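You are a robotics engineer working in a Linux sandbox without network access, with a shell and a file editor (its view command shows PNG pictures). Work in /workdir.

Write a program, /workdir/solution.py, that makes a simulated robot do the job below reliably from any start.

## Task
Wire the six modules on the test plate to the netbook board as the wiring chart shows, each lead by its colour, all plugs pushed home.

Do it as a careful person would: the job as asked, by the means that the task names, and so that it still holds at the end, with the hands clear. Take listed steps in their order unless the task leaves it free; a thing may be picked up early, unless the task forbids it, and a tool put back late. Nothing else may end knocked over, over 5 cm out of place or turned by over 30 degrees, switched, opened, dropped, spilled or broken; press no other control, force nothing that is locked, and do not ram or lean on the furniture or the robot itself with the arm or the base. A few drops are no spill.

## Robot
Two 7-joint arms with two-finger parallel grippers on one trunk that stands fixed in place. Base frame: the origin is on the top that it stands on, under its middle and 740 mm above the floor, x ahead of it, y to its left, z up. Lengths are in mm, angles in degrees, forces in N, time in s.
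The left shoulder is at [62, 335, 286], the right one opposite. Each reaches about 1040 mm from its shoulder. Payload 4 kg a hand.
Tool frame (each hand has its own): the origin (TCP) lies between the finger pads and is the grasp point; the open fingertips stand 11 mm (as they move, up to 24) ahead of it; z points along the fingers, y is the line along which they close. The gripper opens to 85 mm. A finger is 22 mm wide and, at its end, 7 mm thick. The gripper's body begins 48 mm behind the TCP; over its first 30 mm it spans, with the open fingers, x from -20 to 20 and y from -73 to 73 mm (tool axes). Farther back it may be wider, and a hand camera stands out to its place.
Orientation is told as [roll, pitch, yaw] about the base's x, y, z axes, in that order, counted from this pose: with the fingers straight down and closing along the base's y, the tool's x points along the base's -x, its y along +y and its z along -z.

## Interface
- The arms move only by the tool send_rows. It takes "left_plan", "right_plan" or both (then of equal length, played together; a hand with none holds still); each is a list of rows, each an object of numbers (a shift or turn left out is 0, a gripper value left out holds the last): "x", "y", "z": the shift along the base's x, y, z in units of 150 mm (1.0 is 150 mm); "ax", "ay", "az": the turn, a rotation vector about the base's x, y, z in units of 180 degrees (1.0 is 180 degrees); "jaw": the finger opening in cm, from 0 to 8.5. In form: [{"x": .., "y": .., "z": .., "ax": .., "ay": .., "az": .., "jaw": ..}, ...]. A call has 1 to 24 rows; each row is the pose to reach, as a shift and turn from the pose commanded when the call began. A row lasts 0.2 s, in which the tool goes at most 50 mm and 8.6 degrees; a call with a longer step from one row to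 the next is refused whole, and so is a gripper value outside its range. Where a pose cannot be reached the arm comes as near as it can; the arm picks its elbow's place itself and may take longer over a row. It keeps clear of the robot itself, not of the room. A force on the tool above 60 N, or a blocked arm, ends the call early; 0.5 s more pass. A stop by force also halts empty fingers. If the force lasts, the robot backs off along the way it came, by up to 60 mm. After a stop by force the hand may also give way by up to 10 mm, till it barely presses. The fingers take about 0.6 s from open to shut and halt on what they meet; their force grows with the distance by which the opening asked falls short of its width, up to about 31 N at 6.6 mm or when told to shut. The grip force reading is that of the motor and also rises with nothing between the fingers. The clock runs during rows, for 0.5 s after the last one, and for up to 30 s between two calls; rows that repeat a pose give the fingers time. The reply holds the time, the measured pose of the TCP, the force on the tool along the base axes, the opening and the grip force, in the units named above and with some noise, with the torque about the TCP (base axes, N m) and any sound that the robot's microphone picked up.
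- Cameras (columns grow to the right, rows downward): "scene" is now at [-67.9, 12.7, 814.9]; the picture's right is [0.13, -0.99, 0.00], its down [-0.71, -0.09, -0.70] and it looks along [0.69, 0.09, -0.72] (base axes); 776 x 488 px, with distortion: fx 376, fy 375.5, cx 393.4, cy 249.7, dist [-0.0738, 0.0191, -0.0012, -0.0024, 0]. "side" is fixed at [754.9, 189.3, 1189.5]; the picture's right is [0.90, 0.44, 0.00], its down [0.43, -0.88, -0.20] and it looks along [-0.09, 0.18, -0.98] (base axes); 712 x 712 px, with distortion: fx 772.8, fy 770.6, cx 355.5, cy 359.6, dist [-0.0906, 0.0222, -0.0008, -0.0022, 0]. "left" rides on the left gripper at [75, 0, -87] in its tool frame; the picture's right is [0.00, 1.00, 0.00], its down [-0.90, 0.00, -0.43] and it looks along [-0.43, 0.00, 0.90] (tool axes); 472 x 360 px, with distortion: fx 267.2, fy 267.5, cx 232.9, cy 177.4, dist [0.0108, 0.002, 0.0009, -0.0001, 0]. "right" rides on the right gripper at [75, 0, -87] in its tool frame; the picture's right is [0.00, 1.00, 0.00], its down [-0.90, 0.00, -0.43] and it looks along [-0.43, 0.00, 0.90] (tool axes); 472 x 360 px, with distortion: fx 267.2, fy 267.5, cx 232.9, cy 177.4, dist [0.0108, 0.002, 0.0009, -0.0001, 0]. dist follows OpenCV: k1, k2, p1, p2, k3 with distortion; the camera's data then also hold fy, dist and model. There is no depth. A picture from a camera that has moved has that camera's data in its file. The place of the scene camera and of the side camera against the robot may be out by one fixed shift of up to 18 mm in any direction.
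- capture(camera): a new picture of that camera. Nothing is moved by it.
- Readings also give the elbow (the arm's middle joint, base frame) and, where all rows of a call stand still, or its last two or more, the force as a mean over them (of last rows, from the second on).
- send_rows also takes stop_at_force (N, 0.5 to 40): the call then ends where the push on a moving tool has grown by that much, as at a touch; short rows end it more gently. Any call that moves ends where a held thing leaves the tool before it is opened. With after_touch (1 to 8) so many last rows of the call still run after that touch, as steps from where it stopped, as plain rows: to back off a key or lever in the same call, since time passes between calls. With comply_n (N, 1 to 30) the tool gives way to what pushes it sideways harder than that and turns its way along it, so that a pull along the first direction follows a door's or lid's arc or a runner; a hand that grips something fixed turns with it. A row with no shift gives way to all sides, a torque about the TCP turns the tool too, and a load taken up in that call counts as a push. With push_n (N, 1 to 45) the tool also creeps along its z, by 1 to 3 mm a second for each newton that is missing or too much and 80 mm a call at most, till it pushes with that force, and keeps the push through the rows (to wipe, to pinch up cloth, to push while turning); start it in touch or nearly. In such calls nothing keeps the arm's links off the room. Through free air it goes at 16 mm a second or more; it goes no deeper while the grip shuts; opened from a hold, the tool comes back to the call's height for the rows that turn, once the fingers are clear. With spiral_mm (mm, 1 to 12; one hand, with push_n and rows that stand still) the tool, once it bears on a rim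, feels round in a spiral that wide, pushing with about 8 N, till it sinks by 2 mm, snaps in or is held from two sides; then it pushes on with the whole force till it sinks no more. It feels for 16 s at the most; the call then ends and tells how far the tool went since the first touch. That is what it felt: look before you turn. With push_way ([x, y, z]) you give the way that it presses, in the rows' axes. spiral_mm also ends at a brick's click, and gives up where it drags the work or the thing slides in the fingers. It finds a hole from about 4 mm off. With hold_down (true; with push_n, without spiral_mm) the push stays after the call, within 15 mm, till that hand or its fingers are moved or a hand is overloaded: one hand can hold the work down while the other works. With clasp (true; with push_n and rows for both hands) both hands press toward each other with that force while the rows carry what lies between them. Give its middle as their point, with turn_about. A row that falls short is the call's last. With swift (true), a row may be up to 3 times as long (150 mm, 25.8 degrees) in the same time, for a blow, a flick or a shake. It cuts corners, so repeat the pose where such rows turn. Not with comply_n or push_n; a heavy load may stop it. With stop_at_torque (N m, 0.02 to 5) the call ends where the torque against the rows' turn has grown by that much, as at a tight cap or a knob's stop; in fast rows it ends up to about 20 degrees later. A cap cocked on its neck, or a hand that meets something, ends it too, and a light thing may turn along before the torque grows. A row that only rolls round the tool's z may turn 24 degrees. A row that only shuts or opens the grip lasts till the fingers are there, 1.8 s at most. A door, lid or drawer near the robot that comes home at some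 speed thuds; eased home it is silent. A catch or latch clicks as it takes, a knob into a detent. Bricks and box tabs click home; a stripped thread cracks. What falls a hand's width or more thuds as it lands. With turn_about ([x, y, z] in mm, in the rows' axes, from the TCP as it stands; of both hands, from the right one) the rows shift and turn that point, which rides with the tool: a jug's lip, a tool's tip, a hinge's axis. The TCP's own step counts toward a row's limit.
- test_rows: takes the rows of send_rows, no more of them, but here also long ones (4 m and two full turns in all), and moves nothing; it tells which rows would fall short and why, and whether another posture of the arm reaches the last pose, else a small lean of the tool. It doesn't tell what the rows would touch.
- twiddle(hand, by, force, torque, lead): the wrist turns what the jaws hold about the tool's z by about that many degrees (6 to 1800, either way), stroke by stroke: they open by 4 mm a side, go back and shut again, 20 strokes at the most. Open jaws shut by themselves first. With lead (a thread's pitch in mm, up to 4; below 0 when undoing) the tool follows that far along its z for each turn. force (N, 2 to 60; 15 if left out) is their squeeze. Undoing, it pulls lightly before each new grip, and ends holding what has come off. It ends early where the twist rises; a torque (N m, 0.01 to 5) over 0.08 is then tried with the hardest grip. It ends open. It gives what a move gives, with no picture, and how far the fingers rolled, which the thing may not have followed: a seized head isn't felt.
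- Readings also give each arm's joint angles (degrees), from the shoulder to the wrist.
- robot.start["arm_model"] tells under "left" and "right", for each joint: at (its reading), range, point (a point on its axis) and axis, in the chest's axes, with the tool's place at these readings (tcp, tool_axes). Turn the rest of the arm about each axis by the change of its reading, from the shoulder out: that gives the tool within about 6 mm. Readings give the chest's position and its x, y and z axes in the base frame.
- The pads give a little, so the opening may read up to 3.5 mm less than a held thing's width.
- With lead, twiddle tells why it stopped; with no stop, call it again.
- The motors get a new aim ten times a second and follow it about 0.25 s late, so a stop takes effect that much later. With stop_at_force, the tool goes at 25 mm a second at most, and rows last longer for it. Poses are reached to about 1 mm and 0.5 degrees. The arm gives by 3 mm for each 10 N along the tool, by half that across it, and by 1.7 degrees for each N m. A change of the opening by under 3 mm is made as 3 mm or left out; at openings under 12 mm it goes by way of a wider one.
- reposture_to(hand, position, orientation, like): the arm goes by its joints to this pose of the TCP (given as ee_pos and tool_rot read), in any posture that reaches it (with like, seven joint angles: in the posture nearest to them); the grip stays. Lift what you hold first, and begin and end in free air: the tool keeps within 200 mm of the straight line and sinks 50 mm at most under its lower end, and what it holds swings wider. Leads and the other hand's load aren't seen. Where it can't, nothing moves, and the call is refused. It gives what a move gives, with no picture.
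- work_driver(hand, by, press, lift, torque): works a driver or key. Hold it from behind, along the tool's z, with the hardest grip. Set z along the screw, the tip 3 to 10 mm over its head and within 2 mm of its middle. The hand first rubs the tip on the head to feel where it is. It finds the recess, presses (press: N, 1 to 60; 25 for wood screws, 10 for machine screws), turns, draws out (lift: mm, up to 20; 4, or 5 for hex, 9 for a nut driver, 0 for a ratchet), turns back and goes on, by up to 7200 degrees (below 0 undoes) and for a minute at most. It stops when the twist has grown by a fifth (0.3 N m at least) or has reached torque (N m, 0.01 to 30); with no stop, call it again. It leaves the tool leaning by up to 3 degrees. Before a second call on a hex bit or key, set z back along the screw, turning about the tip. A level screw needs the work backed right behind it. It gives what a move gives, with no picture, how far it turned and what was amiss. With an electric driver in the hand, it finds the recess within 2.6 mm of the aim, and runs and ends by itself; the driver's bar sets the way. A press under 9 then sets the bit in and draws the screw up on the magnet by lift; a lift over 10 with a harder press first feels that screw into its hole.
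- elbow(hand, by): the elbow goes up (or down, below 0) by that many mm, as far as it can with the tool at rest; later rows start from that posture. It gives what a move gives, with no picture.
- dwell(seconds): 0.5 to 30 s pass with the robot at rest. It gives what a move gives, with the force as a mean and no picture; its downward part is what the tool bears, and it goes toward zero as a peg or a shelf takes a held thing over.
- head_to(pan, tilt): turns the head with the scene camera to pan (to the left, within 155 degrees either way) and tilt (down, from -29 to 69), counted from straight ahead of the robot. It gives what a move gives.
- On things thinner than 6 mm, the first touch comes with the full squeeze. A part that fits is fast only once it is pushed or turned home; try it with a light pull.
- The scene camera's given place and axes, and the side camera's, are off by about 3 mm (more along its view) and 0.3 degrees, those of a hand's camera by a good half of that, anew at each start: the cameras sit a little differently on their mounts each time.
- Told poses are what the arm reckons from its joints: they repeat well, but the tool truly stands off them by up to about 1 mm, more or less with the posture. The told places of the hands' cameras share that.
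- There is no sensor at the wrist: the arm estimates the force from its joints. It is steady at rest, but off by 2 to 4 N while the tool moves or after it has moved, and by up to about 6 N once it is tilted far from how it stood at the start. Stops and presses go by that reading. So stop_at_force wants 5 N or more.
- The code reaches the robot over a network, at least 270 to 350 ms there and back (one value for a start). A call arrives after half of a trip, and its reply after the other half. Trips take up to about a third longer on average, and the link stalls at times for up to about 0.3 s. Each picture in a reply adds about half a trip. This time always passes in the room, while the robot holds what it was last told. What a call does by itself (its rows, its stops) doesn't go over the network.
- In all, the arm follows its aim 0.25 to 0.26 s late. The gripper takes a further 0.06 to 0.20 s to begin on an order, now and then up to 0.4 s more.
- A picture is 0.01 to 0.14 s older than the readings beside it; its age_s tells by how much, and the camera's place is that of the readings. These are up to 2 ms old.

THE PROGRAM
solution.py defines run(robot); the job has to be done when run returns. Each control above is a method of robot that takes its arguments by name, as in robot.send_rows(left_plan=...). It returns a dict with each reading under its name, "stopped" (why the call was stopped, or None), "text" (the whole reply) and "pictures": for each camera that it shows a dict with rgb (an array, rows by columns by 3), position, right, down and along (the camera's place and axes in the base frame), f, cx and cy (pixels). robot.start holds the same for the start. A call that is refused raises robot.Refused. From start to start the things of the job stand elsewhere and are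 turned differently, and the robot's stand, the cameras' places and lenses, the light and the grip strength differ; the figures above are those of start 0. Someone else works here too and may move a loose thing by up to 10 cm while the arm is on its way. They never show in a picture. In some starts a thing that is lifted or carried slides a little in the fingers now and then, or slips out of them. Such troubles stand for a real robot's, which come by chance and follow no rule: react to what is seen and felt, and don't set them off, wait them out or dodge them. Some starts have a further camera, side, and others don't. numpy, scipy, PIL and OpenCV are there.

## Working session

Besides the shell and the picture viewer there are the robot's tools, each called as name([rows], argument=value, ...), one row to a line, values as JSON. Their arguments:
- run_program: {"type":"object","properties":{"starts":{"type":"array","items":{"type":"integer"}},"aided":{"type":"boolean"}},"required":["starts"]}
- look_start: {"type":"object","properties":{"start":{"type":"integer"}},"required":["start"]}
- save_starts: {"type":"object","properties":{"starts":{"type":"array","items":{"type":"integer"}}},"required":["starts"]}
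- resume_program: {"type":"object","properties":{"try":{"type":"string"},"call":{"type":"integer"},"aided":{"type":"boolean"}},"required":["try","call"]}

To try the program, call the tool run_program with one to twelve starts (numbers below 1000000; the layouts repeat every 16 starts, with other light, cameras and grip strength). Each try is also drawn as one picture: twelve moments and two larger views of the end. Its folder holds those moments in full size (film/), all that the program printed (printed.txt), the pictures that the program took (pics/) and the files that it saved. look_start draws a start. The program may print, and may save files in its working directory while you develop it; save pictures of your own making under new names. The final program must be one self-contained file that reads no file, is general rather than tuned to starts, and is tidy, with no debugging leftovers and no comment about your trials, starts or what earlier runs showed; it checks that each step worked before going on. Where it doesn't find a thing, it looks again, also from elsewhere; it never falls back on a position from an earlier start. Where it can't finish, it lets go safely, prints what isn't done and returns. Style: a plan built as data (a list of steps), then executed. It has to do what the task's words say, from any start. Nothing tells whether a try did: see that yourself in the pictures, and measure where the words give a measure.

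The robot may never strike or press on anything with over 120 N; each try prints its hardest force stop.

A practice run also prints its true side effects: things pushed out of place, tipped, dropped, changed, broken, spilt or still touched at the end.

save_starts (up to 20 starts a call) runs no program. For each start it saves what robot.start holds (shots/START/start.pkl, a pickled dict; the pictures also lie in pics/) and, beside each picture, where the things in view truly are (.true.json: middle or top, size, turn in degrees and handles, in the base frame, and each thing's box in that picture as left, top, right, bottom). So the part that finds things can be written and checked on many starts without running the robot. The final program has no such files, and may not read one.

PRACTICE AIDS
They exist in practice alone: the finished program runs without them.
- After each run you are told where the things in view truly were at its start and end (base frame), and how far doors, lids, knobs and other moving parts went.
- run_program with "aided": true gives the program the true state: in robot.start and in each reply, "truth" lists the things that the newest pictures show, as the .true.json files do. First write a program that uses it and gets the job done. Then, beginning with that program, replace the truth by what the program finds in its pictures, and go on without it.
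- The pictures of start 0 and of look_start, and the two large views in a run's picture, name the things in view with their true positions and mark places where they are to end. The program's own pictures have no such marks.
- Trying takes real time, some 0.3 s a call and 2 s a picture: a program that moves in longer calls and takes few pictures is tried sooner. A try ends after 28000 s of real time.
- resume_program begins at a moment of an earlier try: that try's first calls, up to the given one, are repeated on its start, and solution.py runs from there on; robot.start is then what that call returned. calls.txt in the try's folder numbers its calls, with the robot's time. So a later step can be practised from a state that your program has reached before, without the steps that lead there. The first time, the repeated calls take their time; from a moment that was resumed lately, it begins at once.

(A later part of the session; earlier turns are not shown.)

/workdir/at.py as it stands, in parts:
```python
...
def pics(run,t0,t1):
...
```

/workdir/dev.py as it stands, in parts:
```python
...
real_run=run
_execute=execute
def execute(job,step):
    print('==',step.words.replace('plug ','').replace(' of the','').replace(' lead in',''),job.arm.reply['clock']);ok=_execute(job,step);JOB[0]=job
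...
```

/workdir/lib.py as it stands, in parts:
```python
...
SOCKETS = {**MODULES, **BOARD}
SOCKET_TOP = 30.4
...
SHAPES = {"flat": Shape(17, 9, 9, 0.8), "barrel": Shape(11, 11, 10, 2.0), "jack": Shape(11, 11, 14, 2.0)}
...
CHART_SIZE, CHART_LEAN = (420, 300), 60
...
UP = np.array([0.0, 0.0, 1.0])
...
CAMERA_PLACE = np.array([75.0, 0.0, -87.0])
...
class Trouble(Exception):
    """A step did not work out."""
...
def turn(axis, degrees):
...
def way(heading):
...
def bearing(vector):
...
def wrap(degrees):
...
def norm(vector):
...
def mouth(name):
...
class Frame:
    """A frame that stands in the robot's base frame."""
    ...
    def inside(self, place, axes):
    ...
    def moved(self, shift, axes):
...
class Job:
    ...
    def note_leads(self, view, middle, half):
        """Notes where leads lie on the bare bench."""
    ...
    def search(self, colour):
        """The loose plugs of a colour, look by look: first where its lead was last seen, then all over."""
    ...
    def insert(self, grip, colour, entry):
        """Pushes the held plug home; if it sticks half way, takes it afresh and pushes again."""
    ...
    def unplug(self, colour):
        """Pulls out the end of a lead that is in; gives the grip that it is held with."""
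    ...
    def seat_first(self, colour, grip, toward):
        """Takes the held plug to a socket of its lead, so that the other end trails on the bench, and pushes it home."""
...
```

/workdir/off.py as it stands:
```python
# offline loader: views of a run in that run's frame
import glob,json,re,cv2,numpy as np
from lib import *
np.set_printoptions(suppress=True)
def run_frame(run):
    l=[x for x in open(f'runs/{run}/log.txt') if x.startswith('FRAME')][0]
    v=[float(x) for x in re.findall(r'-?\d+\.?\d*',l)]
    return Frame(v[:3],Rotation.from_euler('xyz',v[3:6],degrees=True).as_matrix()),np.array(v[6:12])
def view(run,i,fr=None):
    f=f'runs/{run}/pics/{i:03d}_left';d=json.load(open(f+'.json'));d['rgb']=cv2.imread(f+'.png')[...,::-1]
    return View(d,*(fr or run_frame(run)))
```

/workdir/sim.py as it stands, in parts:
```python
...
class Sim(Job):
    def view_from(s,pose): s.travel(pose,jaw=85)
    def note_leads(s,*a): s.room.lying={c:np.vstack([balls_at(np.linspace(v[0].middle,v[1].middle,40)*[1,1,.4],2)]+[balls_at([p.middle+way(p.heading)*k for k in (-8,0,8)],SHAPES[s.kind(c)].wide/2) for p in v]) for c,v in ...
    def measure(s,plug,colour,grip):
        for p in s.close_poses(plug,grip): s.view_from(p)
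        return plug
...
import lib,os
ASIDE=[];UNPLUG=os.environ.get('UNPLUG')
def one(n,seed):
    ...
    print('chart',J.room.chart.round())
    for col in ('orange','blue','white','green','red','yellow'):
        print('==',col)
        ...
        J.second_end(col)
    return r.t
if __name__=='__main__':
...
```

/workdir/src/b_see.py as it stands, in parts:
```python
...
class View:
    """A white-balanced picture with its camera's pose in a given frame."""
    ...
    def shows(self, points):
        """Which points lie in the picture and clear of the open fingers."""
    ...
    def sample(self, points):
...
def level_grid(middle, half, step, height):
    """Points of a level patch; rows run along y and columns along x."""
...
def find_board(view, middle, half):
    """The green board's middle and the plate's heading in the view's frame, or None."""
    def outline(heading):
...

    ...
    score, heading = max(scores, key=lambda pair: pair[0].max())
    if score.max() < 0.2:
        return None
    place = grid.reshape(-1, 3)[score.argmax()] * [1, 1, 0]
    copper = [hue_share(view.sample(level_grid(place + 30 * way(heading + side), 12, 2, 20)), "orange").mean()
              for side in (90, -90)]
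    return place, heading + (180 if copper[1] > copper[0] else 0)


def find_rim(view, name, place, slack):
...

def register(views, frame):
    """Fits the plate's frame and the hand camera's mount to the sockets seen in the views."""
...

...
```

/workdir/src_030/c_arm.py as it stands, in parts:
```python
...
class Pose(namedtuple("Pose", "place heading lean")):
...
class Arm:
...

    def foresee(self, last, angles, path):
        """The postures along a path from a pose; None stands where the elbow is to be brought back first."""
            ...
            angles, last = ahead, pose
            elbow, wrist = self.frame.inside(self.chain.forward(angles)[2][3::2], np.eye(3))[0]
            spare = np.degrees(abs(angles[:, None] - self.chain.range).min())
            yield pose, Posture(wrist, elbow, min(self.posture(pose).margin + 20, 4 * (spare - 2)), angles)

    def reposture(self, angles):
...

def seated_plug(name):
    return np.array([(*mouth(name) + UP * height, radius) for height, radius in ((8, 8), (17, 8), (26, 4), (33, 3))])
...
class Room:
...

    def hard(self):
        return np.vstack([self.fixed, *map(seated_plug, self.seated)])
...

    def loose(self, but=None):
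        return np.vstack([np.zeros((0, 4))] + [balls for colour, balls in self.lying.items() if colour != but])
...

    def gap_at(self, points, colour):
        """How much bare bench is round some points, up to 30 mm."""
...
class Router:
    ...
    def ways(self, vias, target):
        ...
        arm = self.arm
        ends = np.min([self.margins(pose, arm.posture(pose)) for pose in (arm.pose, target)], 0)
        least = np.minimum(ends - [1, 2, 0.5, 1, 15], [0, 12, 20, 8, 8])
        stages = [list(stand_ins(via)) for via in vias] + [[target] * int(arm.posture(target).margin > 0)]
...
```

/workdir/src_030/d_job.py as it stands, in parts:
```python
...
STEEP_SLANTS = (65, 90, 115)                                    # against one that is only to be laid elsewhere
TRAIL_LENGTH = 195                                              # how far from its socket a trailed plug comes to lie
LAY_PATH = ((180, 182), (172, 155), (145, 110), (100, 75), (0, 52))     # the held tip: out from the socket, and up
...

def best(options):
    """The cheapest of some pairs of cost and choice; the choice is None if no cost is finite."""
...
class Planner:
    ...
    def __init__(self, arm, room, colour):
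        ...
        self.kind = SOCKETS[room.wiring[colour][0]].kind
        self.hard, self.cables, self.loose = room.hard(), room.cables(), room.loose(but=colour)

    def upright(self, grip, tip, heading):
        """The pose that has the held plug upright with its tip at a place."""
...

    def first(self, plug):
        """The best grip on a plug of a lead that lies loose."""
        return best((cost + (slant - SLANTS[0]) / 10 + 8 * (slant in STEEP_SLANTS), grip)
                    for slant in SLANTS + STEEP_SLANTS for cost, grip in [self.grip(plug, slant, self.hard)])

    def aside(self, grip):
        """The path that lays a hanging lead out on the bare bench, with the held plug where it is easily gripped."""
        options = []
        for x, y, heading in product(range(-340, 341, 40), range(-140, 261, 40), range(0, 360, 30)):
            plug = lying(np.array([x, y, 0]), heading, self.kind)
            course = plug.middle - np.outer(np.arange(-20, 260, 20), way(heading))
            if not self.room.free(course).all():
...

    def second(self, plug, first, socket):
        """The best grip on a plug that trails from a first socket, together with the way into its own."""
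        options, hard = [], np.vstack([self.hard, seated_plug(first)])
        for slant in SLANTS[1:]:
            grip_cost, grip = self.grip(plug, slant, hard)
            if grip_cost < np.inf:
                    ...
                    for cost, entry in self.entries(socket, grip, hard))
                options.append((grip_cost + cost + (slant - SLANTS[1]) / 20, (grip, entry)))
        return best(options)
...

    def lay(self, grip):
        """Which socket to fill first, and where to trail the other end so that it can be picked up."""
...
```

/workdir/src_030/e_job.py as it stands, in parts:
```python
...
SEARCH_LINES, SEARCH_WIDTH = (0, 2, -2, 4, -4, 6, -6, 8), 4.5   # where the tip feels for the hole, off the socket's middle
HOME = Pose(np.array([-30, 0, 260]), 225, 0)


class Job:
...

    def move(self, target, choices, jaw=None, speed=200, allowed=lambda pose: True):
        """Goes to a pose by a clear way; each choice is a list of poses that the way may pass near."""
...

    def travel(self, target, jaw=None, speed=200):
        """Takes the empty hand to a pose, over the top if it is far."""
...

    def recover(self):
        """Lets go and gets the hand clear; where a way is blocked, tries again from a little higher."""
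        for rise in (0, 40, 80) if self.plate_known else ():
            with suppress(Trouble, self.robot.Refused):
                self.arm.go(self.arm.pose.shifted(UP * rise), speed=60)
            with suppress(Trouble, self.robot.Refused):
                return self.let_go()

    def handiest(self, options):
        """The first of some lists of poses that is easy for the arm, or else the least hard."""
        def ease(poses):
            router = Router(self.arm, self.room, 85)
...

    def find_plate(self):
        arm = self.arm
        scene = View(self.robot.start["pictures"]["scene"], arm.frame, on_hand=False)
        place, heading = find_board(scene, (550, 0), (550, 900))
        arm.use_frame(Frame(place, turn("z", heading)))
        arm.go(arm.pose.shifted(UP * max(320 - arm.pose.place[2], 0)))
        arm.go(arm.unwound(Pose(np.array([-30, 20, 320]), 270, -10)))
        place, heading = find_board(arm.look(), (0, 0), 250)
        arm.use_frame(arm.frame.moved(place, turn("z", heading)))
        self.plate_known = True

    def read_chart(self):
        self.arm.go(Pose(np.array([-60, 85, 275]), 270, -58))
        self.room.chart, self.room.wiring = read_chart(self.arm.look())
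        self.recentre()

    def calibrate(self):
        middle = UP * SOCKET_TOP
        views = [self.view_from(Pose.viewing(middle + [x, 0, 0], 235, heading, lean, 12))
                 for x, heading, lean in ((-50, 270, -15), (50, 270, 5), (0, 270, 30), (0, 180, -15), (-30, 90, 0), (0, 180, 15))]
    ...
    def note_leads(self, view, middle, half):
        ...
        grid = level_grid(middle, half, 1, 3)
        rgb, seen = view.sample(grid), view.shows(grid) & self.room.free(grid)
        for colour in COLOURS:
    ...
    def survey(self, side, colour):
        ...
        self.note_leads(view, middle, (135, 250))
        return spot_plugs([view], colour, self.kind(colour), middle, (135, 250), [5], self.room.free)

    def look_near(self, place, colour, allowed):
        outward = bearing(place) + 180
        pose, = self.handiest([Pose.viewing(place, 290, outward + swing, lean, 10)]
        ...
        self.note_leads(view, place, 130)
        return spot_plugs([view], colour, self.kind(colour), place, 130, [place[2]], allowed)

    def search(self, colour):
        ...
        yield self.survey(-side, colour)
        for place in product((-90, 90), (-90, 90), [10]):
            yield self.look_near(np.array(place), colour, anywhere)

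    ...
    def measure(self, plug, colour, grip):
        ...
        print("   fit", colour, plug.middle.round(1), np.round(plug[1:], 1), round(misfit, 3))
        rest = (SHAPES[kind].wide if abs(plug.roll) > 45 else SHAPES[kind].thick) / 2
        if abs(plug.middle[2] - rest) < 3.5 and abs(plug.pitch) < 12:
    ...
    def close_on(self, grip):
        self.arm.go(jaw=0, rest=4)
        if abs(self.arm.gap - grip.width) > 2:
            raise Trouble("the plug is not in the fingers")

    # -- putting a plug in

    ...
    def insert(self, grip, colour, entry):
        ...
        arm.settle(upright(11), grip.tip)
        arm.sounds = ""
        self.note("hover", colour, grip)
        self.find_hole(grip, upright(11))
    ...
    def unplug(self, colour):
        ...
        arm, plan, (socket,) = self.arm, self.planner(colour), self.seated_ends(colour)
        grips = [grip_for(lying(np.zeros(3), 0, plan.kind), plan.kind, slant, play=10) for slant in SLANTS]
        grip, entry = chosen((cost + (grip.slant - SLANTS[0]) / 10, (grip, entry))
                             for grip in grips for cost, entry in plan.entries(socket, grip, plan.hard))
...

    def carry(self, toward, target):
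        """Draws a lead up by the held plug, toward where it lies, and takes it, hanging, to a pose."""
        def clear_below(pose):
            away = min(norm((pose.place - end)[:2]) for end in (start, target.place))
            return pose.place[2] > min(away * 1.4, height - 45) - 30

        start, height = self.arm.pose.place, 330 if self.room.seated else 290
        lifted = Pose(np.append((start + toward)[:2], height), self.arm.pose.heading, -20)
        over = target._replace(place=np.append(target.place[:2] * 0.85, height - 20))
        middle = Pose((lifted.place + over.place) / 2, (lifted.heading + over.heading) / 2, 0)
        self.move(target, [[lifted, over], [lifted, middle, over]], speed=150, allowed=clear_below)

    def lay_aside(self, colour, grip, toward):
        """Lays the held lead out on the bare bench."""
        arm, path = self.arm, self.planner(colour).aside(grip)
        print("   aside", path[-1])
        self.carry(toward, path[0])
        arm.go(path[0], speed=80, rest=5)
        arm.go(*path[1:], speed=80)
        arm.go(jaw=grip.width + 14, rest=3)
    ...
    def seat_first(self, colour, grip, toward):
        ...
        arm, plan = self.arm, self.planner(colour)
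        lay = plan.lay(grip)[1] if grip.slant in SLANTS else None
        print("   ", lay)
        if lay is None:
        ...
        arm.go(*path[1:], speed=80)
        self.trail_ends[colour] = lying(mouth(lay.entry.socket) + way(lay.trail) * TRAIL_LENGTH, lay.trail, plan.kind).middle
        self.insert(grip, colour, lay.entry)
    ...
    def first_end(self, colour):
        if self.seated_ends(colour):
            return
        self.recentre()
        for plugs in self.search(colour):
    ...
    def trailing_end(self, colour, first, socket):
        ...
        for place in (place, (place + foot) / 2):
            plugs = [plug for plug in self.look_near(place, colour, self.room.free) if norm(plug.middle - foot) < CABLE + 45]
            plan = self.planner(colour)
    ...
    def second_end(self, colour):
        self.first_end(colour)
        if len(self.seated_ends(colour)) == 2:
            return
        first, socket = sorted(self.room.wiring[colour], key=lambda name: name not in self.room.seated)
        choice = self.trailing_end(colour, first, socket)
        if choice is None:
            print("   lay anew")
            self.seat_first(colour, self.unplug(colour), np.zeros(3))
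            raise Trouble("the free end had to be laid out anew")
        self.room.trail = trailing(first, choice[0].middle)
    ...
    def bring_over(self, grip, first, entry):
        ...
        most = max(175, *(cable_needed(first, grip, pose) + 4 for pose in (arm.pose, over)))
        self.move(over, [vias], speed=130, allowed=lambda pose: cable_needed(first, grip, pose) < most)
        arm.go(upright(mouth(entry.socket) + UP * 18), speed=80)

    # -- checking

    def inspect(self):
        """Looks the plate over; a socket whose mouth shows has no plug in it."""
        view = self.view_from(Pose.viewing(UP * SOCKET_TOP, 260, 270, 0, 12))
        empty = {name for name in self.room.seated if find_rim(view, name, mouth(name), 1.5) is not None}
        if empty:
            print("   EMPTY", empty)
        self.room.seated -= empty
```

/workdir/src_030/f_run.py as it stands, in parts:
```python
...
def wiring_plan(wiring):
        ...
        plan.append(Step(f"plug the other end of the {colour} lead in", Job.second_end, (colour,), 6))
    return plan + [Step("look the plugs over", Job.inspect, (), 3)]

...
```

View /workdir/v/a.png

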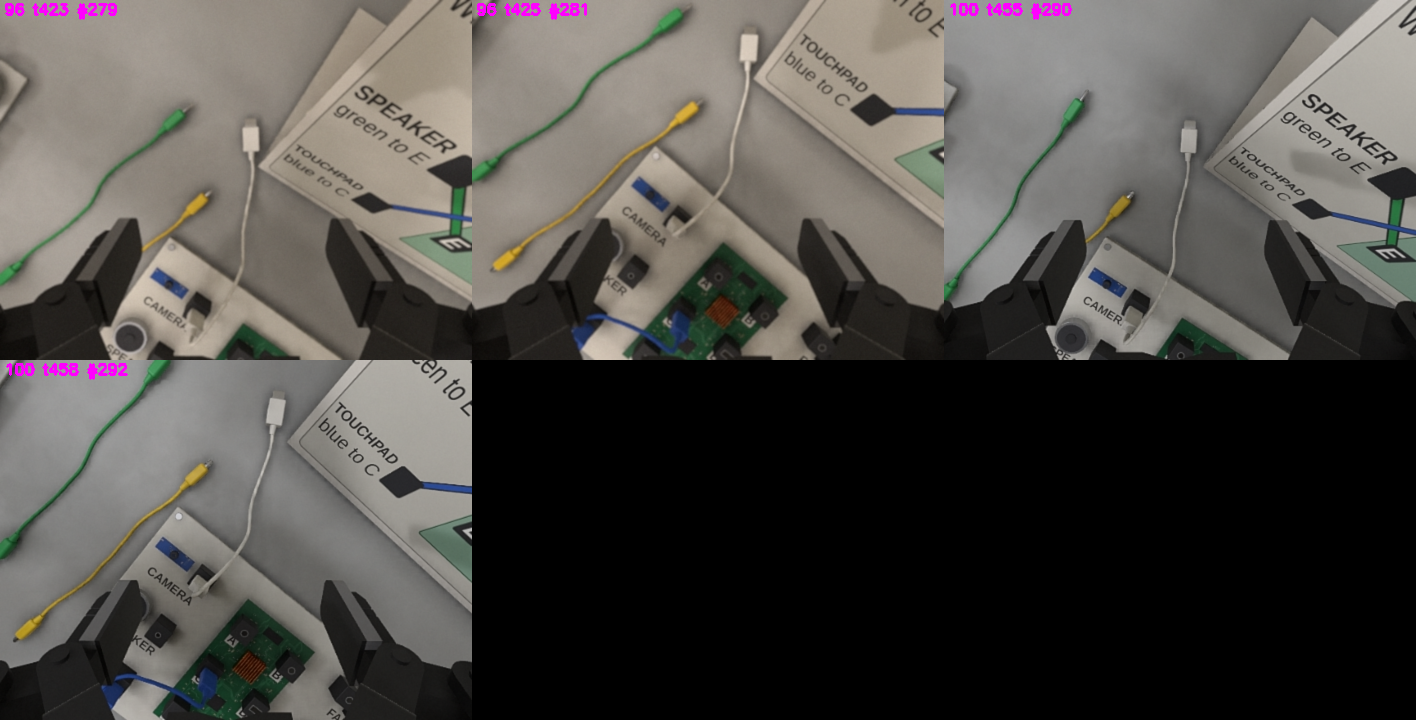

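```bash
cd /workdir && cat > ly2.py <<'E'
from off import *
import sys
rows=[]
for d in sorted(sum([glob.glob(f'runs/{a}_*') for a in sys.argv[1:]],[])):
    lay=None
    for l in open(d+'/log.txt'):
        m=re.search(r"Lay\(entry=Entry\(socket='(\w+)', heading=(\d+)\), trail=(\d+), overshoot=(\d+)",l)
        if m: lay=(m[1],*map(int,m.groups()[1:]))
        elif 'lay anew' in l and lay: print('relay',d,lay);lay=None
        elif l.startswith('   fit') and lay:
            v=[float(x) for x in re.findall(r'-?\d+\.?\d*',l)];q=np.array(v[:3])-mouth(lay[0])
            rows.append((SOCKETS[lay[0]].kind,lay[0],lay[1],wrap(lay[2]-lay[1]),lay[3],round(norm(q[:2])),round(wrap(bearing(q)-lay[2]),1),round(wrap(v[3]-lay[2])),round(v[2]),round(v[4]),round(v[5])));lay=None
for r in sorted(set(rows),key=lambda r:(r[0]=='flat',r[3])): print(*r,end=' | ')
E
python3 ly2.py 030
```

```text
relay runs/030_start100 ('CAMERA', 90, 110, 30)
relay runs/030_start103 ('D', 270, 235, 30)
relay runs/030_start96 ('CAMERA', 90, 115, 30)
jack SPEAKER 240 -25 30 195 2.1 -12 6 6 4 | jack SPEAKER 225 -15 30 192 -4.0 -21 8 2 -1 | jack SPEAKER 225 -15 30 192 -4.6 -21 6 3 3 | jack SPEAKER 240 -15 30 194 0.4 -8 7 2 1 | jack SPEAKER 240 -15 30 192 -4.9 -20 6 5 1 | jack SPEAKER 225 -15 30 192 0.5 -16 7 3 0 | jack SPEAKER 240 -10 30 196 -1.5 -5 7 3 1 | jack SPEAKER 240 -10 30 197 -0.3 -5 7 1 0 | jack SPEAKER 225 -5 30 198 -1.3 -7 7 3 3 | jack SPEAKER 225 -5 30 195 -1.4 -5 6 3 0 | jack SPEAKER 210 0 30 197 -1.7 -6 6 3 2 | barrel CHARGER 30 0 30 194 0.8 -6 7 4 0 | barrel CHARGER 30 0 30 196 0.5 -9 7 0 1 | barrel CHARGER 30 0 30 197 1.5 -6 7 -2 -1 | jack E 210 0 30 203 -3.0 15 10 18 2 | barrel CHARGER 30 5 30 196 -1.7 -3 6 2 -2 | barrel CHARGER 30 5 30 197 -1.8 -4 6 -1 0 | barrel CHARGER 30 5 30 197 -1.3 -3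 4 0 -3 | barrel CHARGER 45 5 30 197 -2.1 -4 5 1 -4 | barrel CHARGER 30 5 30 195 1.6 -3 7 0 -1 | barrel CHARGER 30 5 30 193 0.1 3 6 2 -2 | barrel CHARGER 30 15 30 195 -2.9 6 6 0 -6 | barrel CHARGER 30 15 30 196 -1.2 4 7 -1 -3 | barrel CHARGER 30 15 30 196 -2.3 4 6 0 -6 | barrel FAN 300 20 30 195 -5.6 6 7 -1 1 | barrel FAN 300 20 30 195 -6.8 3 6 0 3 | barrel FAN 300 20 30 194 -6.6 5 8 -1 3 | barrel FAN 300 20 30 194 -5.5 6 6 0 2 | barrel FAN 300 20 30 197 -10.2 -4 8 0 2 | barrel FAN 300 20 30 194 -6.0 6 6 0 2 | barrel FAN 300 20 30 195 -5.7 6 7 -1 1 | barrel FAN 300 20 30 197 -7.2 2 6 0 2 | barrel FAN 300 20 30 197 -5.4 8 7 -1 2 | barrel FAN 300 20 30 197 -6.9 3 7 -1 2 | barrel FAN 300 20 30 196 -6.3 5 7 -1 2 | barrel FAN 300 20 30 195 -6.5 6 7 0 2 | flat CAMERA 270 -40 30 176 5.8 -20 8 3 2 | flat CAMERA 270 -40 30 123 10.3 46 10 -11 95 | flat D 270 -35 30 185 5.9 -18 7 3 -1 | flat DRIVE 270 -35 30 185 6.4 -18 5 5 4 | flat C 270 -35 30 181 10.0 -18 6 6 0 | flat DRIVE 270 -35 30 184 7.7 -18 4 5 3 | flat D 270 -35 30 187 5.9 -18 7 2 -2 | flat D 270 -35 30 188 8.0 -14 7 4 -1 | flat D 270 -35 30 188 7.3 -16 5 1 1 | flat D 270 -35 30 187 4.8 -22 6 3 -2 | flat DRIVE 270 -35 30 179 8.2 -19 5 6 6 | flat C 270 -35 30 174 10.1 -23 6 3 0 | flat DRIVE 270 -35 30 183 7.4 -19 5 6 5 | flat D 270 -35 30 181 -0.9 -33 6 5 6 | flat DRIVE 270 -35 30 188 7.5 -14 6 5 4 | flat C 270 -35 30 183 8.0 -18 6 4 1 | flat DRIVE 270 -35 30 188 8.1 -13 5 7 2 | flat DRIVE 270 -35 30 184 24.9 3 4 5 6 | flat C 270 -35 30 183 7.5 -20 6 6 0 | flat DRIVE 270 -35 30 182 7.2 -19 5 5 6 | flat C 270 -35 30 184 8.7 -18 6 5 1 | flat C 270 -35 30 184 9.3 -18 6 6 1 | flat C 270 -35 30 180 3.3 -28 6 2 -1 | flat DRIVE 270 -35 30 183 7.9 -17 6 6 5 | flat DRIVE 270 -35 30 183 5.8 -20 5 6 5 | flat C 90 -25 30 192 2.7 -10 5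 2 -1 | flat C 90 -25 30 182 5.6 -23 5 2 -1 | flat C 90 -20 30 195 1.9 -12 5 2 -2 | flat C 90 -20 30 186 6.6 -18 4 1 -1 | flat C 90 -20 30 195 3.1 -9 5 1 -1 | flat CAMERA 90 20 30 97 11.9 0 7 3 -2 | flat CAMERA 90 25 30 97 3.6 -10 8 7 1 | flat CAMERA 90 30 30 189 -8.1 11 7 1 -4 | flat CAMERA 90 30 30 187 -7.8 11 5 -3 -7 | flat CAMERA 90 35 30 182 -10.7 15 5 0 -6 | flat DRIVE 270 35 30 187 -8.8 17 5 3 2 | flat DRIVE 270 35 30 185 -10.8 14 6 4 1 | 
```

```bash
cd /workdir && python3 - <<'E'
def sub(f,a,b):
    s=open('src/'+f).read();assert s.count(a)==1,(f,s.count(a),a);open('src/'+f,'w').write(s.replace(a,b))
def cut(f,a,b,new):
    s=open('src/'+f).read();i=s.index(a);j=s.index(b,i) if b else len(s);open('src/'+f,'w').write(s[:i]+new+s[j:])

# ---- seeing
sub('b_see.py','''def register(views, frame):''','''def is_bare(view, name):
    """Whether a socket shows its rim, and its dark top all round that."""
    patch = level_grid(mouth(name), 8.5, 0.5, SOCKET_TOP)
    x, y, _ = np.moveaxis(abs(patch - mouth(name)), -1, 0)
    top = view.sample(patch)[y > 5.5 if SOCKETS[name].kind == "flat" else np.hypot(x, y) > 5.5]
    plate = np.median(view.sample(level_grid((0, 0), (150, 100), 5, 8)).mean(-1))
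    covered = (top.mean(-1) > 0.8 * plate) | (np.ptp(top, axis=-1) > 0.4 * top.mean(-1) + 6)
    return covered.mean() < 0.05 and find_rim(view, name, mouth(name), 1.5) is not None


def register(views, frame):''')
sub('b_see.py','''    """The green board's middle and the plate's heading in the view's frame, or None."""''','''    """The plate's frame in the view's, roughly, from the green board and the copper block on it."""''')
sub('b_see.py','''    if score.max() < 0.2:
        return None
''','''    if score.max() < 0.2:
        raise Trouble("the board is not seen")
''')
sub('b_see.py','''    return place, heading + (180 if copper[1] > copper[0] else 0)''','''    return place, turn("z", heading + (180 if copper[1] > copper[0] else 0))''')

# ---- arm and room
sub('c_arm.py','''            elbow, wrist = self.frame.inside(self.chain.forward(angles)[2][3::2], np.eye(3))[0]
            spare = np.degrees(abs(angles[:, None] - self.chain.range).min())
            yield pose, Posture(wrist, elbow, min(self.posture(pose).margin + 20, 4 * (spare - 2)), angles)
''','''            yield pose, self.posture_with(pose, angles)
''')
sub('c_arm.py','''    def foresee(self, last''','''    def posture_with(self, pose, angles):
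        elbow, wrist = self.frame.inside(self.chain.forward(angles)[2][3::2], np.eye(3))[0]
        spare = np.degrees(abs(angles[:, None] - self.chain.range).min())
        return Posture(wrist, elbow, min(self.posture(pose).margin + 20, 4 * (spare - 2)), angles)

    def foresee(self, last''')
sub('c_arm.py','''        ends = np.min([self.margins(pose, arm.posture(pose)) for pose in (arm.pose, target)], 0)
''','''        ends = np.min([self.margins(arm.pose, arm.posture_with(arm.pose, arm.angles)),
                       *(self.margins(pose, arm.posture(pose)) for pose in (arm.pose, target))], 0)
''')
sub('c_arm.py','''    def hard(self):''','''    def chart_hides(self, eye, points):
        """Which points lie behind the chart, as seen from somewhere."""
        axes = turn("z", self.chart[2]) @ turn("x", CHART_LEAN)
        eye, points = ((place - [*self.chart[:2], 0]) @ axes for place in (eye, points))
        share = eye[2] / (eye[2] - points[..., 2:] + 1e-9)
        across, up, _ = np.moveaxis(eye + share * (points - eye), -1, 0)
        return (abs(share[..., 0] - 0.5) < 0.5) & (abs(across) < CHART_SIZE[0] / 2 + 6) & (up < CHART_SIZE[1] + 6) & (up > -6)

    def hard(self):''')
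sub('c_arm.py','''    def loose(self, but=None):''','''    def tall(self):
        """The seated plugs and their cables."""
        return np.vstack([self.cables(), *map(seated_plug, self.seated)])

    def loose(self, but=None):''')
sub('c_arm.py','''    def gap_at(self, points, colour):''','''    def free_in(self, view):
        """The test for points that are over the bare bench and in a view's sight."""
        return lambda points: self.free(points) & ~self.chart_hides(view.place, points)

    def gap_at(self, points, colour):''')
sub('c_arm.py','''def seated_plug(name):''','''def level_gap(balls, points):
    """How near some points come to the balls' middles, seen from above."""
    return norm(balls[:, None, :2] - np.reshape(points, (-1, 3))[:, :2]).min(initial=np.inf)


def seated_plug(name):''')

# ---- planner
sub('d_job.py','''TRAIL_LENGTH = 195   ''','''DETOUR = 12                                                     # the cost of laying a lead elsewhere first
TRAIL_LENGTH = 196   ''')
sub('d_job.py','''def best(options):''','''def landing(lay):
    """How the free end comes to lie; where the hand is turned against the trail, the cable bows."""
    twist, socket = wrap(lay.trail - lay.entry.heading), lay.entry.socket
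    place = mouth(socket) + way(lay.trail - twist / 4) * (TRAIL_LENGTH - abs(twist) / 3.5)
    return lying(place, lay.trail + 0.45 * twist, SOCKETS[socket].kind)


def plain_grip(kind, slant, play=14):
    """The grip on a plug that lies flat on the bench."""
    return grip_for(lying(np.zeros(3), 0, kind), kind, slant, play=play)


def best(options):''')
sub('d_job.py','''        self.hard, self.cables, self.loose = room.hard(), room.cables(), room.loose(but=colour)
''','''        self.hard, self.cables, self.loose = room.hard(), room.cables(), room.loose(but=colour)
        self.lays = {}
''')
cut('d_job.py','    def first(self, plug):','    def aside(','''    def first(self, plug):
        """The best grip on a plug of a lead that lies loose, counting what can be done with it next."""
        options = []
        for slant in SLANTS + STEEP_SLANTS:
            cost, grip = self.grip(plug, slant, self.hard)
            cost += (slant - SLANTS[0]) / 10
            if cost < best(options)[0] - 1:
                options.append((cost + min(self.lay(grip)[0], DETOUR), grip))
        return best(options)

''')
sub('d_job.py','''        for slant in SLANTS[1:]:
            grip_cost, grip = self.grip(plug, slant, hard)''','''        for slant in SLANTS:
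            grip_cost, grip = self.grip(plug, slant, hard)''')
sub('d_job.py','''                options.append((grip_cost + cost + (slant - SLANTS[1]) / 20, (grip, entry)))''','''                options.append((grip_cost + cost + max((slant - SLANTS[1]) / 20, (SLANTS[1] - slant) / 3), (grip, entry)))''')
cut('d_job.py','    def lay(self, grip):',None,'''    def trails(self, grip):
        """The ways to fill a first socket and trail the other end over the bench, with their costs."""
        tall = self.room.tall()
        for socket in self.room.wiring[self.colour]:
            entries = [option for option in self.entries(socket, grip, self.hard) if option[0] < np.inf]
            for trail in range(0, 360, 5):
                crossing = max(25 - level_gap(tall, mouth(socket) + np.outer(np.arange(20, 150, 10), way(trail))), 0) / 8
                options = []
                for (cost, entry), overshoot in product(entries, (30, 0)):
                    twist = abs(wrap(trail - entry.heading)) / (40 if self.kind == "flat" else 60)
                    lay = Lay(entry, trail, overshoot)
                    plug = landing(lay)
                    space = self.room.gap_at(plug.middle + np.outer(range(-26, 27, 13), way(plug.heading)), self.colour) * (twist <= 1)
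                    if space > 2:
                        cost += self.cost(self.lay_path(grip, lay)[::2], grip.width, self.hard)
                        options.append((cost + crossing + twist ** 2 / 2 + max(22 - space, 0) / 4 + (overshoot == 0), lay))
                yield best(options)

    def lay(self, grip):
        """Which socket to fill first, and where to trail the other end so that it can be picked up even if it strays."""
        key = grip.slant, grip.width
        if key not in self.lays:
            self.lays[key] = np.inf, None
            for cost, lay in sorted(self.trails(grip) if grip.slant in SLANTS else [], key=lambda option: option[0]):
                if cost >= self.lays[key][0]:
                    break
                plug, first = landing(lay), lay.entry.socket
                socket, = set(self.room.wiring[self.colour]) - {first}
                for stray, most in ((0, np.inf), (10, 8), (-10, 8)):
                    strayed = plug._replace(middle=plug.middle + stray * way(plug.heading + 90))
                    cost += min(self.second(strayed, first, socket)[0], most) / 3 if cost < self.lays[key][0] else 0
                self.lays[key] = best([self.lays[key], (cost, lay)])
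        return self.lays[key]
''')

# ---- job
sub('e_job.py','''HOME = Pose(np.array([-30, 0, 260]), 225, 0)
''','''HANG = 215                                                      # how far a lead hangs down from the hand
HOME = Pose(np.array([-30, 0, 260]), 225, 0)
HEAD_PANS = (20, 50, -15, 80, -50)                              # where the head looks for the plate, try by try
CHART_VIEWS = ((-60, 85, 275), (20, 65, 290), (-100, 40, 300), (60, 30, 300))
''')
cut('e_job.py','    def move(self, target','    def travel(','''    def move(self, target, choices, jaw=None, speed=200, rules=(lambda pose: True,)):
        """Goes to a pose by a clear way, under the first rule that leaves one; a choice is a list of poses to pass near."""
        arm = self.arm
        for allowed, vias in product(rules, choices):
            for path in Router(arm, self.room, arm.jaw if jaw is None else jaw, allowed).ways(vias, target):
                return arm.steer(path, speed, jaw)
        raise Trouble("no clear way")

''')
cut('e_job.py','    def recover(self):','    def handiest(','''    def recover(self):
        """Lets go and gets the hand clear; where a way is blocked, tries again from higher up and in the usual posture."""
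        for rise in (0, 40, 80) if self.plate_known else ():
            with suppress(Trouble, self.robot.Refused):
                self.arm.go(self.arm.pose.shifted(UP * rise), speed=60)
                if rise and self.arm.jaw and self.arm.pose.place[2] > 220:
                    self.arm.unwind(always=True)
            with suppress(Trouble, self.robot.Refused):
                return self.let_go()

''')
cut('e_job.py','    def find_plate(self):','    def calibrate(','''    def find_plate(self):
        arm = self.arm
        arm.use_frame(Frame())
        arm.go(arm.pose.shifted(UP * max(320 - arm.pose.place[2], 0)))
        picture = self.robot.start["pictures"]["scene"]
        if self.attempt:
            self.robot.head_to(pan=HEAD_PANS[self.attempt - 1], tilt=45)
            picture = self.robot.capture(camera="scene")["pictures"]["scene"]
        arm.use_frame(Frame(*find_board(View(picture, arm.frame, on_hand=False), (550, 0), (550, 900))))
        arm.go(arm.unwound(Pose(np.array([-30, 20, 320]), 270, -10)))
        arm.use_frame(arm.frame.moved(*find_board(arm.look(), (0, 0), 250)))
        self.plate_known = True

    def read_chart(self):
        self.arm.go(Pose(np.array(CHART_VIEWS[self.attempt]), 270, -58))
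        self.room.chart, self.room.wiring = read_chart(self.arm.look())
        self.recentre()

''')
sub('e_job.py','''view.shows(grid) & self.room.free(grid)''','''view.shows(grid) & self.room.free_in(view)(grid)''')
sub('e_job.py','''(135, 250), [5], self.room.free)''','''(135, 250), [5], self.room.free_in(view))''')
sub('e_job.py','''    def look_near(self, place, colour, allowed):
''','''    def look_near(self, place, colour):
        """The plugs of a colour round a place on the bench, or round a place above it, wherever they lie."""
''')
sub('e_job.py','''        return spot_plugs([view], colour, self.kind(colour), place, 130, [place[2]], allowed)''','''        allowed = anywhere if place[2] > 8 else self.room.free_in(view)
        return spot_plugs([view], colour, self.kind(colour), place, 130, [place[2]], allowed)''')
sub('e_job.py','''(-90, 90), [10]):
            yield self.look_near(np.array(place), colour, anywhere)''','''(-90, 90), [14]):
            yield self.look_near(np.array(place), colour)''')
sub('e_job.py','''self.look_near(place, colour, self.room.free)''','''self.look_near(place, colour)''')
sub('e_job.py','''        rest = (SHAPES[kind].wide if''','''        if misfit > 0.33:
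            raise Trouble("what was seen is not shaped like a plug")
        rest = (SHAPES[kind].wide if''')
sub('e_job.py','''        arm.sounds = ""
''','''        self.check_hold(grip)
        arm.sounds = ""
''')
sub('e_job.py','''        self.arm.go(jaw=0, rest=4)
        if abs''','''        self.arm.go(jaw=0, rest=4)
        self.check_hold(grip)

    def check_hold(self, grip):
        if abs''')
sub('e_job.py','''        grips = [grip_for(lying(np.zeros(3), 0, plan.kind), plan.kind, slant, play=10) for slant in SLANTS]
''','''        grips = [plain_grip(plan.kind, slant, play=10) for slant in SLANTS]
''')
cut('e_job.py','    def carry(self','    def lay_aside(','''    def carry(self, toward, target):
        """Draws a lead up by the held plug, toward where it lies, and takes it, hanging, to a pose."""
        def away(pose):
            return min(norm((pose.place - end)[:2]) for end in (start, target.place))

        def off_bench(pose):
            return pose.place[2] > min(away(pose) * 1.4, height - 45) - 30

        def over_cables(pose):
            in_reach = tall[tall[:, 2] + 15 > pose.place[2] - HANG]
            return off_bench(pose) and (away(pose) < 30 or level_gap(in_reach, pose.place + 30 * way(pose.heading)) > 45)

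        start, tall, height = self.arm.pose.place, self.room.tall(), 340 if self.room.seated else 290
        lifted = Pose(np.append((start + toward)[:2], height), self.arm.pose.heading, -20)
        over = target._replace(place=np.append(target.place[:2] * 0.9, height - 15))
        middle = Pose((lifted.place + over.place) / 2, (lifted.heading + over.heading) / 2, 0)
        self.move(target, [[lifted, over], [lifted, middle, over]], speed=150, rules=(over_cables, off_bench))

''')
sub('e_job.py','''        lay = plan.lay(grip)[1] if grip.slant in SLANTS else None
''','''        lay = plan.lay(grip)[1]
''')
sub('e_job.py','''lying(mouth(lay.entry.socket) + way(lay.trail) * TRAIL_LENGTH, lay.trail, plan.kind).middle''','''landing(lay).middle''')
sub('e_job.py','''        if self.seated_ends(colour):
            return
        self.recentre()''','''        self.recentre()''')
sub('e_job.py','''        self.first_end(colour)
        if len(self.seated_ends(colour)) == 2:
            return
        first, socket''','''        first, socket''')
sub('e_job.py','''            print("   lay anew")
''','''            print("   lay anew")
            self.room.failures += [self.trail_ends[colour]] * (colour in self.trail_ends)
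''')
sub('e_job.py','''allowed=lambda pose: cable_needed(first, grip, pose) < most)''','''rules=[lambda pose: cable_needed(first, grip, pose) < most])''')
sub('e_job.py','''    # -- checking
''','''    def has_room(self, colour):
        """Whether there is a place to trail a lead, with the other leads as they lie."""
        return bool(self.seated_ends(colour)) or self.planner(colour).lay(plain_grip(self.kind(colour), SLANTS[0]))[0] < DETOUR

    def wire(self, colour):
        if not self.seated_ends(colour):
            self.first_end(colour)
        if len(self.seated_ends(colour)) == 1:
            self.second_end(colour)

    # -- checking
''')
cut('e_job.py','    def inspect(self):',None,'''    def inspect(self):
        """Looks the plate over from two sides; a socket that shows bare has lost its plug."""
        for heading in (270, 180):
            view = self.view_from(Pose.viewing(UP * SOCKET_TOP, 260, heading, 0, 12))
            empty = {name for name in self.room.seated if is_bare(view, name)}
            if empty:
                print("   EMPTY", empty)
            self.room.seated -= empty
''')
cut('f_run.py','Step = ',None,'''Step = namedtuple("Step", "words action tries arguments ready", defaults=((), lambda job: True))
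ROUNDS = 3

PREPARATION = [
    Step("find the plate", Job.find_plate, 1 + len(HEAD_PANS)),
    Step("read the chart", Job.read_chart, len(CHART_VIEWS)),
    Step("measure the sockets", Job.calibrate, 4),
    Step("look the bench over", Job.survey_bench, 3),
]
INSPECTION = [Step("look the plugs over", Job.inspect, 3)]


def wiring_plan(wiring):
    """Flat plugs go first, as they leave the hand the least choice, and sockets are filled from the front to the back."""
    def rank(colour):
        module, board = (SOCKETS[name] for name in wiring[colour])
        return board.kind != "flat", board.y, module.y

    return [Step(f"wire the {colour} lead", Job.wire, 8, (colour,), Job.has_room) for colour in sorted(wiring, key=rank)]


def carry_out(job, step):
    """Carries a step out, and lets go and tries again where it fails; gives whether it is done."""
    job.room.failures.clear()
    for job.attempt in range(step.tries):
        try:
            step.action(job, *step.arguments)
            return True
        except (Trouble, job.robot.Refused) as trouble:
            print(f"Trying to {step.words}: {trouble}")
            job.recover()
    return False


def execute(job, plan):
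    """Carries a plan out; a step that is not ready lets later ones go first."""
    waiting = list(plan)
    while waiting:
        step = next((step for step in waiting if step.ready(job, *step.arguments)), waiting[0])
        waiting.remove(step)
        carry_out(job, step)


def run(robot):
    job = Job(robot)
    for step in PREPARATION:
        if not carry_out(job, step):
            print(f"Not done: could not {step.words}; nothing is wired.")
            return
    for _ in range(ROUNDS):
        execute(job, wiring_plan(job.room.wiring))
        execute(job, INSPECTION)
        if job.room.seated == set(SOCKETS):
            break
    job.recover()
    for colour, pair in job.room.wiring.items():
        for socket in set(pair) - job.room.seated:
            print(f"Not done: the {colour} lead is not in {socket}.")
''')
E
./build.sh /dev/null
cat > w4.py <<'E'
from off import *
import at,tools,inspect,sys
src=inspect.getsource(is_bare).replace("    return covered.mean()","    return round(covered.mean(),2),int(find_rim(view, name, mouth(name), 1.5) is not None)#").replace('def is_bare','def fr');exec(src)
for d in sorted(glob.glob(f'runs/{sys.argv[1]}_*')):
    run=d[5:];t=[float(l.split()[-1]) for l in open(d+'/log.txt') if 'plugs over' in l][0]
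    f=[f for tt,f in at.pics(run,t,t+25)][0];v=view(run,int(f.split('/')[-1].split('_')[0]))
    print(run[-3:],'full ',*['%.2f/%d'%fr(v,n) for n in SOCKETS])
    for k in (2,3):
      v=view(run,[int(f.split('/')[-1].split('_')[0]) for tt,f in at.pics(run,20,47)][k]);print('    empty',*['%.2f/%d'%fr(v,n) for n in SOCKETS])
E
python3 w4.py 030; cat fake.py
```

```text
100 full  0.13/0 0.47/0 0.40/0 0.46/0 0.67/0 0.66/0 0.39/0 0.42/0 0.43/0 0.66/0 0.32/0 0.50/0
    empty 0.00/1 0.00/1 0.00/1 0.00/1 0.00/0 0.00/1 0.00/1 0.00/1 0.00/1 0.00/1 0.00/1 0.00/1
    empty 0.00/0 0.00/0 0.00/1 0.00/0 0.00/0 0.00/0 0.00/1 0.00/1 0.00/1 0.00/1 0.00/1 0.00/1
103 full  0.21/0 0.45/0 0.25/0 0.50/0 0.40/0 0.77/0 0.38/0 0.44/0 0.42/0 0.53/0 0.43/0 0.50/0
    empty 0.02/1 0.00/1 0.00/1 0.00/1 0.23/0 0.04/1 0.00/1 0.00/1 0.00/1 0.00/1 0.00/1 0.12/1
    empty 0.00/0 0.00/0 0.00/1 0.00/0 0.00/0 0.00/0 0.00/1 0.00/1 0.00/1 0.00/1 0.00/1 0.00/1
104 full  0.00/1 0.46/0 0.24/0 0.43/0 0.40/0 0.60/0 0.45/0 0.48/0 0.44/0 0.67/0 0.42/0 0.50/0
    empty 0.00/1 0.00/1 0.00/1 0.00/1 0.12/0 0.04/0 0.00/1 0.00/1 0.00/1 0.00/1 0.06/0 0.52/0
    empty 0.00/0 0.00/0 0.00/1 0.00/0 0.00/0 0.00/0 0.00/1 0.00/1 0.00/1 0.00/1 0.00/1 0.00/1
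105 full  0.04/0 0.48/0 0.25/0 0.50/0 0.42/0 0.41/0 0.44/0 0.45/0 0.47/0 0.91/0 0.45/0 0.53/0
    empty 0.00/1 0.00/1 0.00/1 0.00/1 0.00/0 0.01/1 0.00/1 0.00/1 0.00/1 0.00/1 0.03/1 0.08/0
    empty 0.00/0 0.00/0 0.00/1 0.00/0 0.00/0 0.00/0 0.00/1 0.00/1 0.00/1 0.00/1 0.00/1 0.00/1
106 full  0.00/1 0.45/0 0.25/0 0.43/0 0.39/0 0.69/0 0.42/0 0.44/0 0.46/0 0.49/0 0.42/0 0.50/0
    empty 0.00/1 0.00/1 0.00/1 0.00/1 0.21/0 0.05/1 0.00/1 0.00/1 0.00/1 0.00/1 0.07/1 0.10/0
    empty 0.00/0 0.00/0 0.00/1 0.00/0 0.00/0 0.00/0 0.00/1 0.00/1 0.00/1 0.00/1 0.00/1 0.00/1
107 full  0.03/0 0.53/0 0.25/0 0.47/0 0.40/0 0.72/0 0.42/0 0.47/0 0.40/0 0.65/0 0.43/0 0.50/0
    empty 0.00/1 0.00/1 0.00/1 0.00/1 0.07/0 0.00/0 0.00/1 0.00/1 0.00/1 0.00/1 0.04/1 0.47/0
    empty 0.00/0 0.00/0 0.00/1 0.00/0 0.00/0 0.00/0 0.00/1 0.00/1 0.00/1 0.00/1 0.00/1 0.00/1
108 full  0.42/0 0.48/0 0.24/0 0.48/0 0.49/0 0.63/0 0.59/0 0.45/0 0.47/0 0.95/0 0.39/0 0.50/0
    empty 0.00/1 0.00/1 0.00/1 0.00/1 0.24/0 0.04/1 0.00/1 0.00/1 0.00/1 0.00/1 0.07/1 0.15/0
    empty 0.00/0 0.00/0 0.00/1 0.00/0 0.00/0 0.00/0 0.00/1 0.00/1 0.00/1 0.00/1 0.00/1 0.00/1
109 full  0.07/0 0.51/0 0.25/0 0.50/0 0.38/0 0.40/0 0.46/0 0.44/0 0.42/0 0.50/0 0.32/0 0.50/0
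    empty 0.00/1 0.00/1 0.00/1 0.00/1 0.01/0 0.00/1 0.00/1 0.00/1 0.00/1 0.00/1 0.02/1 0.07/0
    empty 0.00/0 0.00/0 0.00/1 0.00/0 0.00/0 0.00/0 0.00/1 0.00/1 0.00/1 0.00/1 0.00/1 0.00/1
110 full  0.05/0 0.43/0 0.25/0 0.50/0 0.40/0 0.37/0 0.44/0 0.43/0 0.57/0 0.93/0 0.33/0 0.51/0
    empty 0.00/1 0.00/1 0.00/1 0.00/1 0.00/1 0.04/1 0.00/1 0.00/1 0.00/1 0.00/1 0.04/1 0.08/0
    empty 0.00/0 0.00/0 0.00/1 0.00/0 0.00/0 0.00/0 0.00/1 0.00/1 0.00/1 0.00/1 0.00/1 0.00/1
t96 full  0.09/0 0.50/0 0.27/0 0.50/0 0.39/0 0.66/0 0.44/0 0.46/0 0.48/0 0.97/0 0.35/0 0.50/0
    empty 0.00/1 0.00/1 0.00/1 0.00/1 0.17/0 0.04/0 0.00/1 0.00/1 0.00/1 0.00/1 0.12/0 0.58/0
    empty 0.00/0 0.00/0 0.00/1 0.00/0 0.00/0 0.00/0 0.00/1 0.00/1 0.00/1 0.00/1 0.00/1 0.00/1
t98 full  0.08/0 0.48/0 0.25/0 0.50/0 0.40/0 0.78/0 0.43/0 0.44/0 0.50/0 0.65/0 0.37/0 0.50/0
    empty 0.00/1 0.00/1 0.00/1 0.00/1 0.17/0 0.03/1 0.00/1 0.00/1 0.00/1 0.00/1 0.00/1 0.08/0
    empty 0.00/0 0.00/0 0.00/1 0.00/0 0.00/0 0.00/0 0.00/1 0.00/1 0.00/1 0.00/1 0.00/1 0.00/1
t99 full  0.15/0 0.47/0 0.24/0 0.50/0 0.39/0 0.40/0 0.44/0 0.46/0 0.47/0 0.49/0 0.42/0 0.50/0
    empty 0.00/1 0.00/1 0.00/1 0.00/1 0.23/0 0.04/1 0.00/1 0.00/1 0.00/1 0.00/1 0.08/1 0.33/0
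    empty 0.00/0 0.00/0 0.00/1 0.00/0 0.00/0 0.01/0 0.00/1 0.00/1 0.00/1 0.00/1 0.00/1 0.00/1
# offline kinematic stand-in for route tests
from lib import *
import pickle
class Fake:
    class Refused(Exception): pass
    def __init__(s,n):
        s.start=pickle.load(open(f'shots/{n}/start.pkl','rb'));s.c=Chain(s.start);s.q=np.radians(s.start['left_joint angles']);s.t=0
        a=Rotation.from_euler('xyz',s.start['left_tool_rot'],degrees=True)
        s.p=np.array(s.start['left_ee_pos'],float);s.R=a.as_matrix()@TOOL_DOWN;s.log=[]
    def test_rows(s,**k): return {'text':'ok'}
    def rep(s):
        P=s.c.forward(s.q)[2]
        return {'left_ee_pos':s.p,'left_tool_rot':Rotation.from_matrix(s.R@TOOL_DOWN).as_euler('xyz',degrees=True),'left_joint angles':np.degrees(s.q),'left_elbow':P[3],'stopped':None,'text':'','clock':round(s.t,1),'left_wrist_force':[0,0,0],'left_finger_gap':85}
    def send_rows(s,left_plan,**k):
        p0,R0=s.p,s.R
        for r in left_plan:
            s.p=p0+150*np.array([r['x'],r['y'],r['z']]);s.R=Rotation.from_rotvec(180*np.array([r['ax'],r['ay'],r['az']]),degrees=True).as_matrix()@R0
            s.q=s.c.step(s.c.step(s.q,s.p,s.R),s.p,s.R);s.log.append((s.q,s.c.forward(s.q)[2][3]));s.t+=.2
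        s.t+=.8
        return s.rep()
    def elbow(s,**k):
        for i in range(200):
            tcp,tool,P,A=s.c.forward(s.q);J=np.hstack([np.cross(A,tcp-P)/300,A]).T;n=np.linalg.svd(J)[2][-1]
            g=np.cross(A[:3],P[3]-P[:3])[:,2]@n[:3];s.q=s.c.step(s.q+n*np.clip(g*.001,-.02,.02),s.p,s.R)
        return s.rep()
    def reposture_to(s,like,**k):
        print('      dev',norm(s.c.forward((s.q+np.radians(like))/2)[0]-s.c.forward(s.q)[0]).round(),'at z',s.p[2].round());s.q=np.radians(like);return s.rep()
```

```bash
cd /workdir && cat > ed.py <<'E'
def sub(f,a,b):
    s=open('src/'+f).read();assert s.count(a)==1,(f,s.count(a),a);open('src/'+f,'w').write(s.replace(a,b))
def cut(f,a,b,new):
    s=open('src/'+f).read();i=s.index(a);j=s.index(b,i) if b else len(s);open('src/'+f,'w').write(s[:i]+new+s[j:])
E
python3 - <<'E'
from ed import *
cut('b_see.py','def is_bare','def register','''def is_bare(view, name):
    """Whether a socket shows its rim and its dark top; seen from the side, a plug in it would hide some of that."""
    sight = view.place - mouth(name)
    if abs(sight[1]) < 0.25 * sight[2] or find_rim(view, name, mouth(name), 1.5) is None:
        return False
    patch = level_grid(mouth(name), 8.5, 0.5, SOCKET_TOP)
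    top = view.sample(patch)[abs(patch - mouth(name))[..., 1] > 5]
    plate = np.median(view.sample(level_grid((0, 0), (150, 100), 5, 8)).mean(-1))
    covered = (top.mean(-1) > 0.65 * plate) | (np.ptp(top, axis=-1) > 0.4 * top.mean(-1) + 6)
    return covered.mean() < 0.06


''')
sub('e_job.py','''        for heading in (270, 180):
            view = self.view_from(Pose.viewing(UP * SOCKET_TOP, 260, heading, 0, 12))''','''        for x, heading, lean in ((0, 270, 15), (-30, 90, 10)):
            view = self.view_from(Pose.viewing(UP * SOCKET_TOP + [x, 0, 0], 260, heading, lean, 12))''')
E
./build.sh /dev/null; python3 - <<'E'
from lib import *
for x,h,l in ((0,270,15),(-30,90,10)):
    p=Pose.viewing(UP*SOCKET_TOP+[x,0,0],260,h,l,12);print(p.place.round(),p.at(CAMERA_PLACE).round())
E
python3 - <<'E'
s=open('/workdir/sim.py').read()
a=s.index("    for col in ('orange'");b=s.index("    return r.t")
s=s[:a]+'''    plan=wiring_plan(J.room.wiring)
    while plan:
        step=next((x for x in plan if x.ready(J,*x.arguments)),None)
        if step is None: ASIDE.append('notready');step=plan[0]
        elif step is not plan[0]: ASIDE.append('later:'+plan[0].arguments[0])
        plan.remove(step);col=step.arguments[0];J.room.failures.clear()
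        print('==',col)
        for k in range(3):
            try: J.first_end(col);break
            except Trouble as e:
                if 'elsewhere' not in str(e) or k==2: raise
                ASIDE.append(col);J.plugs[col]=[lying(arm.pose.at(-UP*0)-way(arm.pose.heading)*0,arm.pose.heading+180,J.kind(col))];J.recover()
        if UNPLUG: J.room.failures=[J.trail_ends[col]];J.seat_first(col,J.unplug(col),np.zeros(3));J.room.failures=[]
        for k in range(3):
            p=LAND[0];J.plugs[col]=[lying(p.middle+rng.normal(0,6,3),p.heading+rng.normal(0,8),J.kind(col))];J.note_leads()
            try: J.second_end(col);break
            except Trouble as e:
                if 'anew' not in str(e) or k==2: raise
                ASIDE.append('anew:'+col);J.recover()
    J.inspect();J.recover()
'''+s[b:]
s=s.replace("    def view_from(s,pose): s.travel(pose,jaw=85)","    def view_from(s,pose): s.travel(pose,jaw=85)\n    def check_hold(s,g): pass\n    def insert(s,g,c,e):\n        LAND[0]=LAST[0];Job.insert(s,g,c,e)")
s=s.replace("ASIDE=[];","LAND=[0];LAST=[0];_l=lib.landing\ndef ld(lay): LAST[0]=_l(lay);return LAST[0]\nlib.landing=ld;lib.is_bare=lambda *a:False\nASIDE=[];")
open('/workdir/sim.py','w').write(s)
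E
sed -i 's/^_execute=execute/_execute=carry_out/; s/^def execute(job,step):/def carry_out(job,step):/' e4.py
export OMP_NUM_THREADS=1; (python3 sim.py 1 0 1 2 10 > /tmp/s1 &  python3 sim.py 1 4 5 6 7 > /tmp/s2; wait); cat /tmp/s1 /tmp/s2
```

```text
[  0.  29. 194.] [  0. 124. 259.]
[-30. -15. 196.] [ -30. -104.  269.]
Still running in the background as job /tmp/bash_jobs.1000/5c8bfef8dfca (pid 6340).
```

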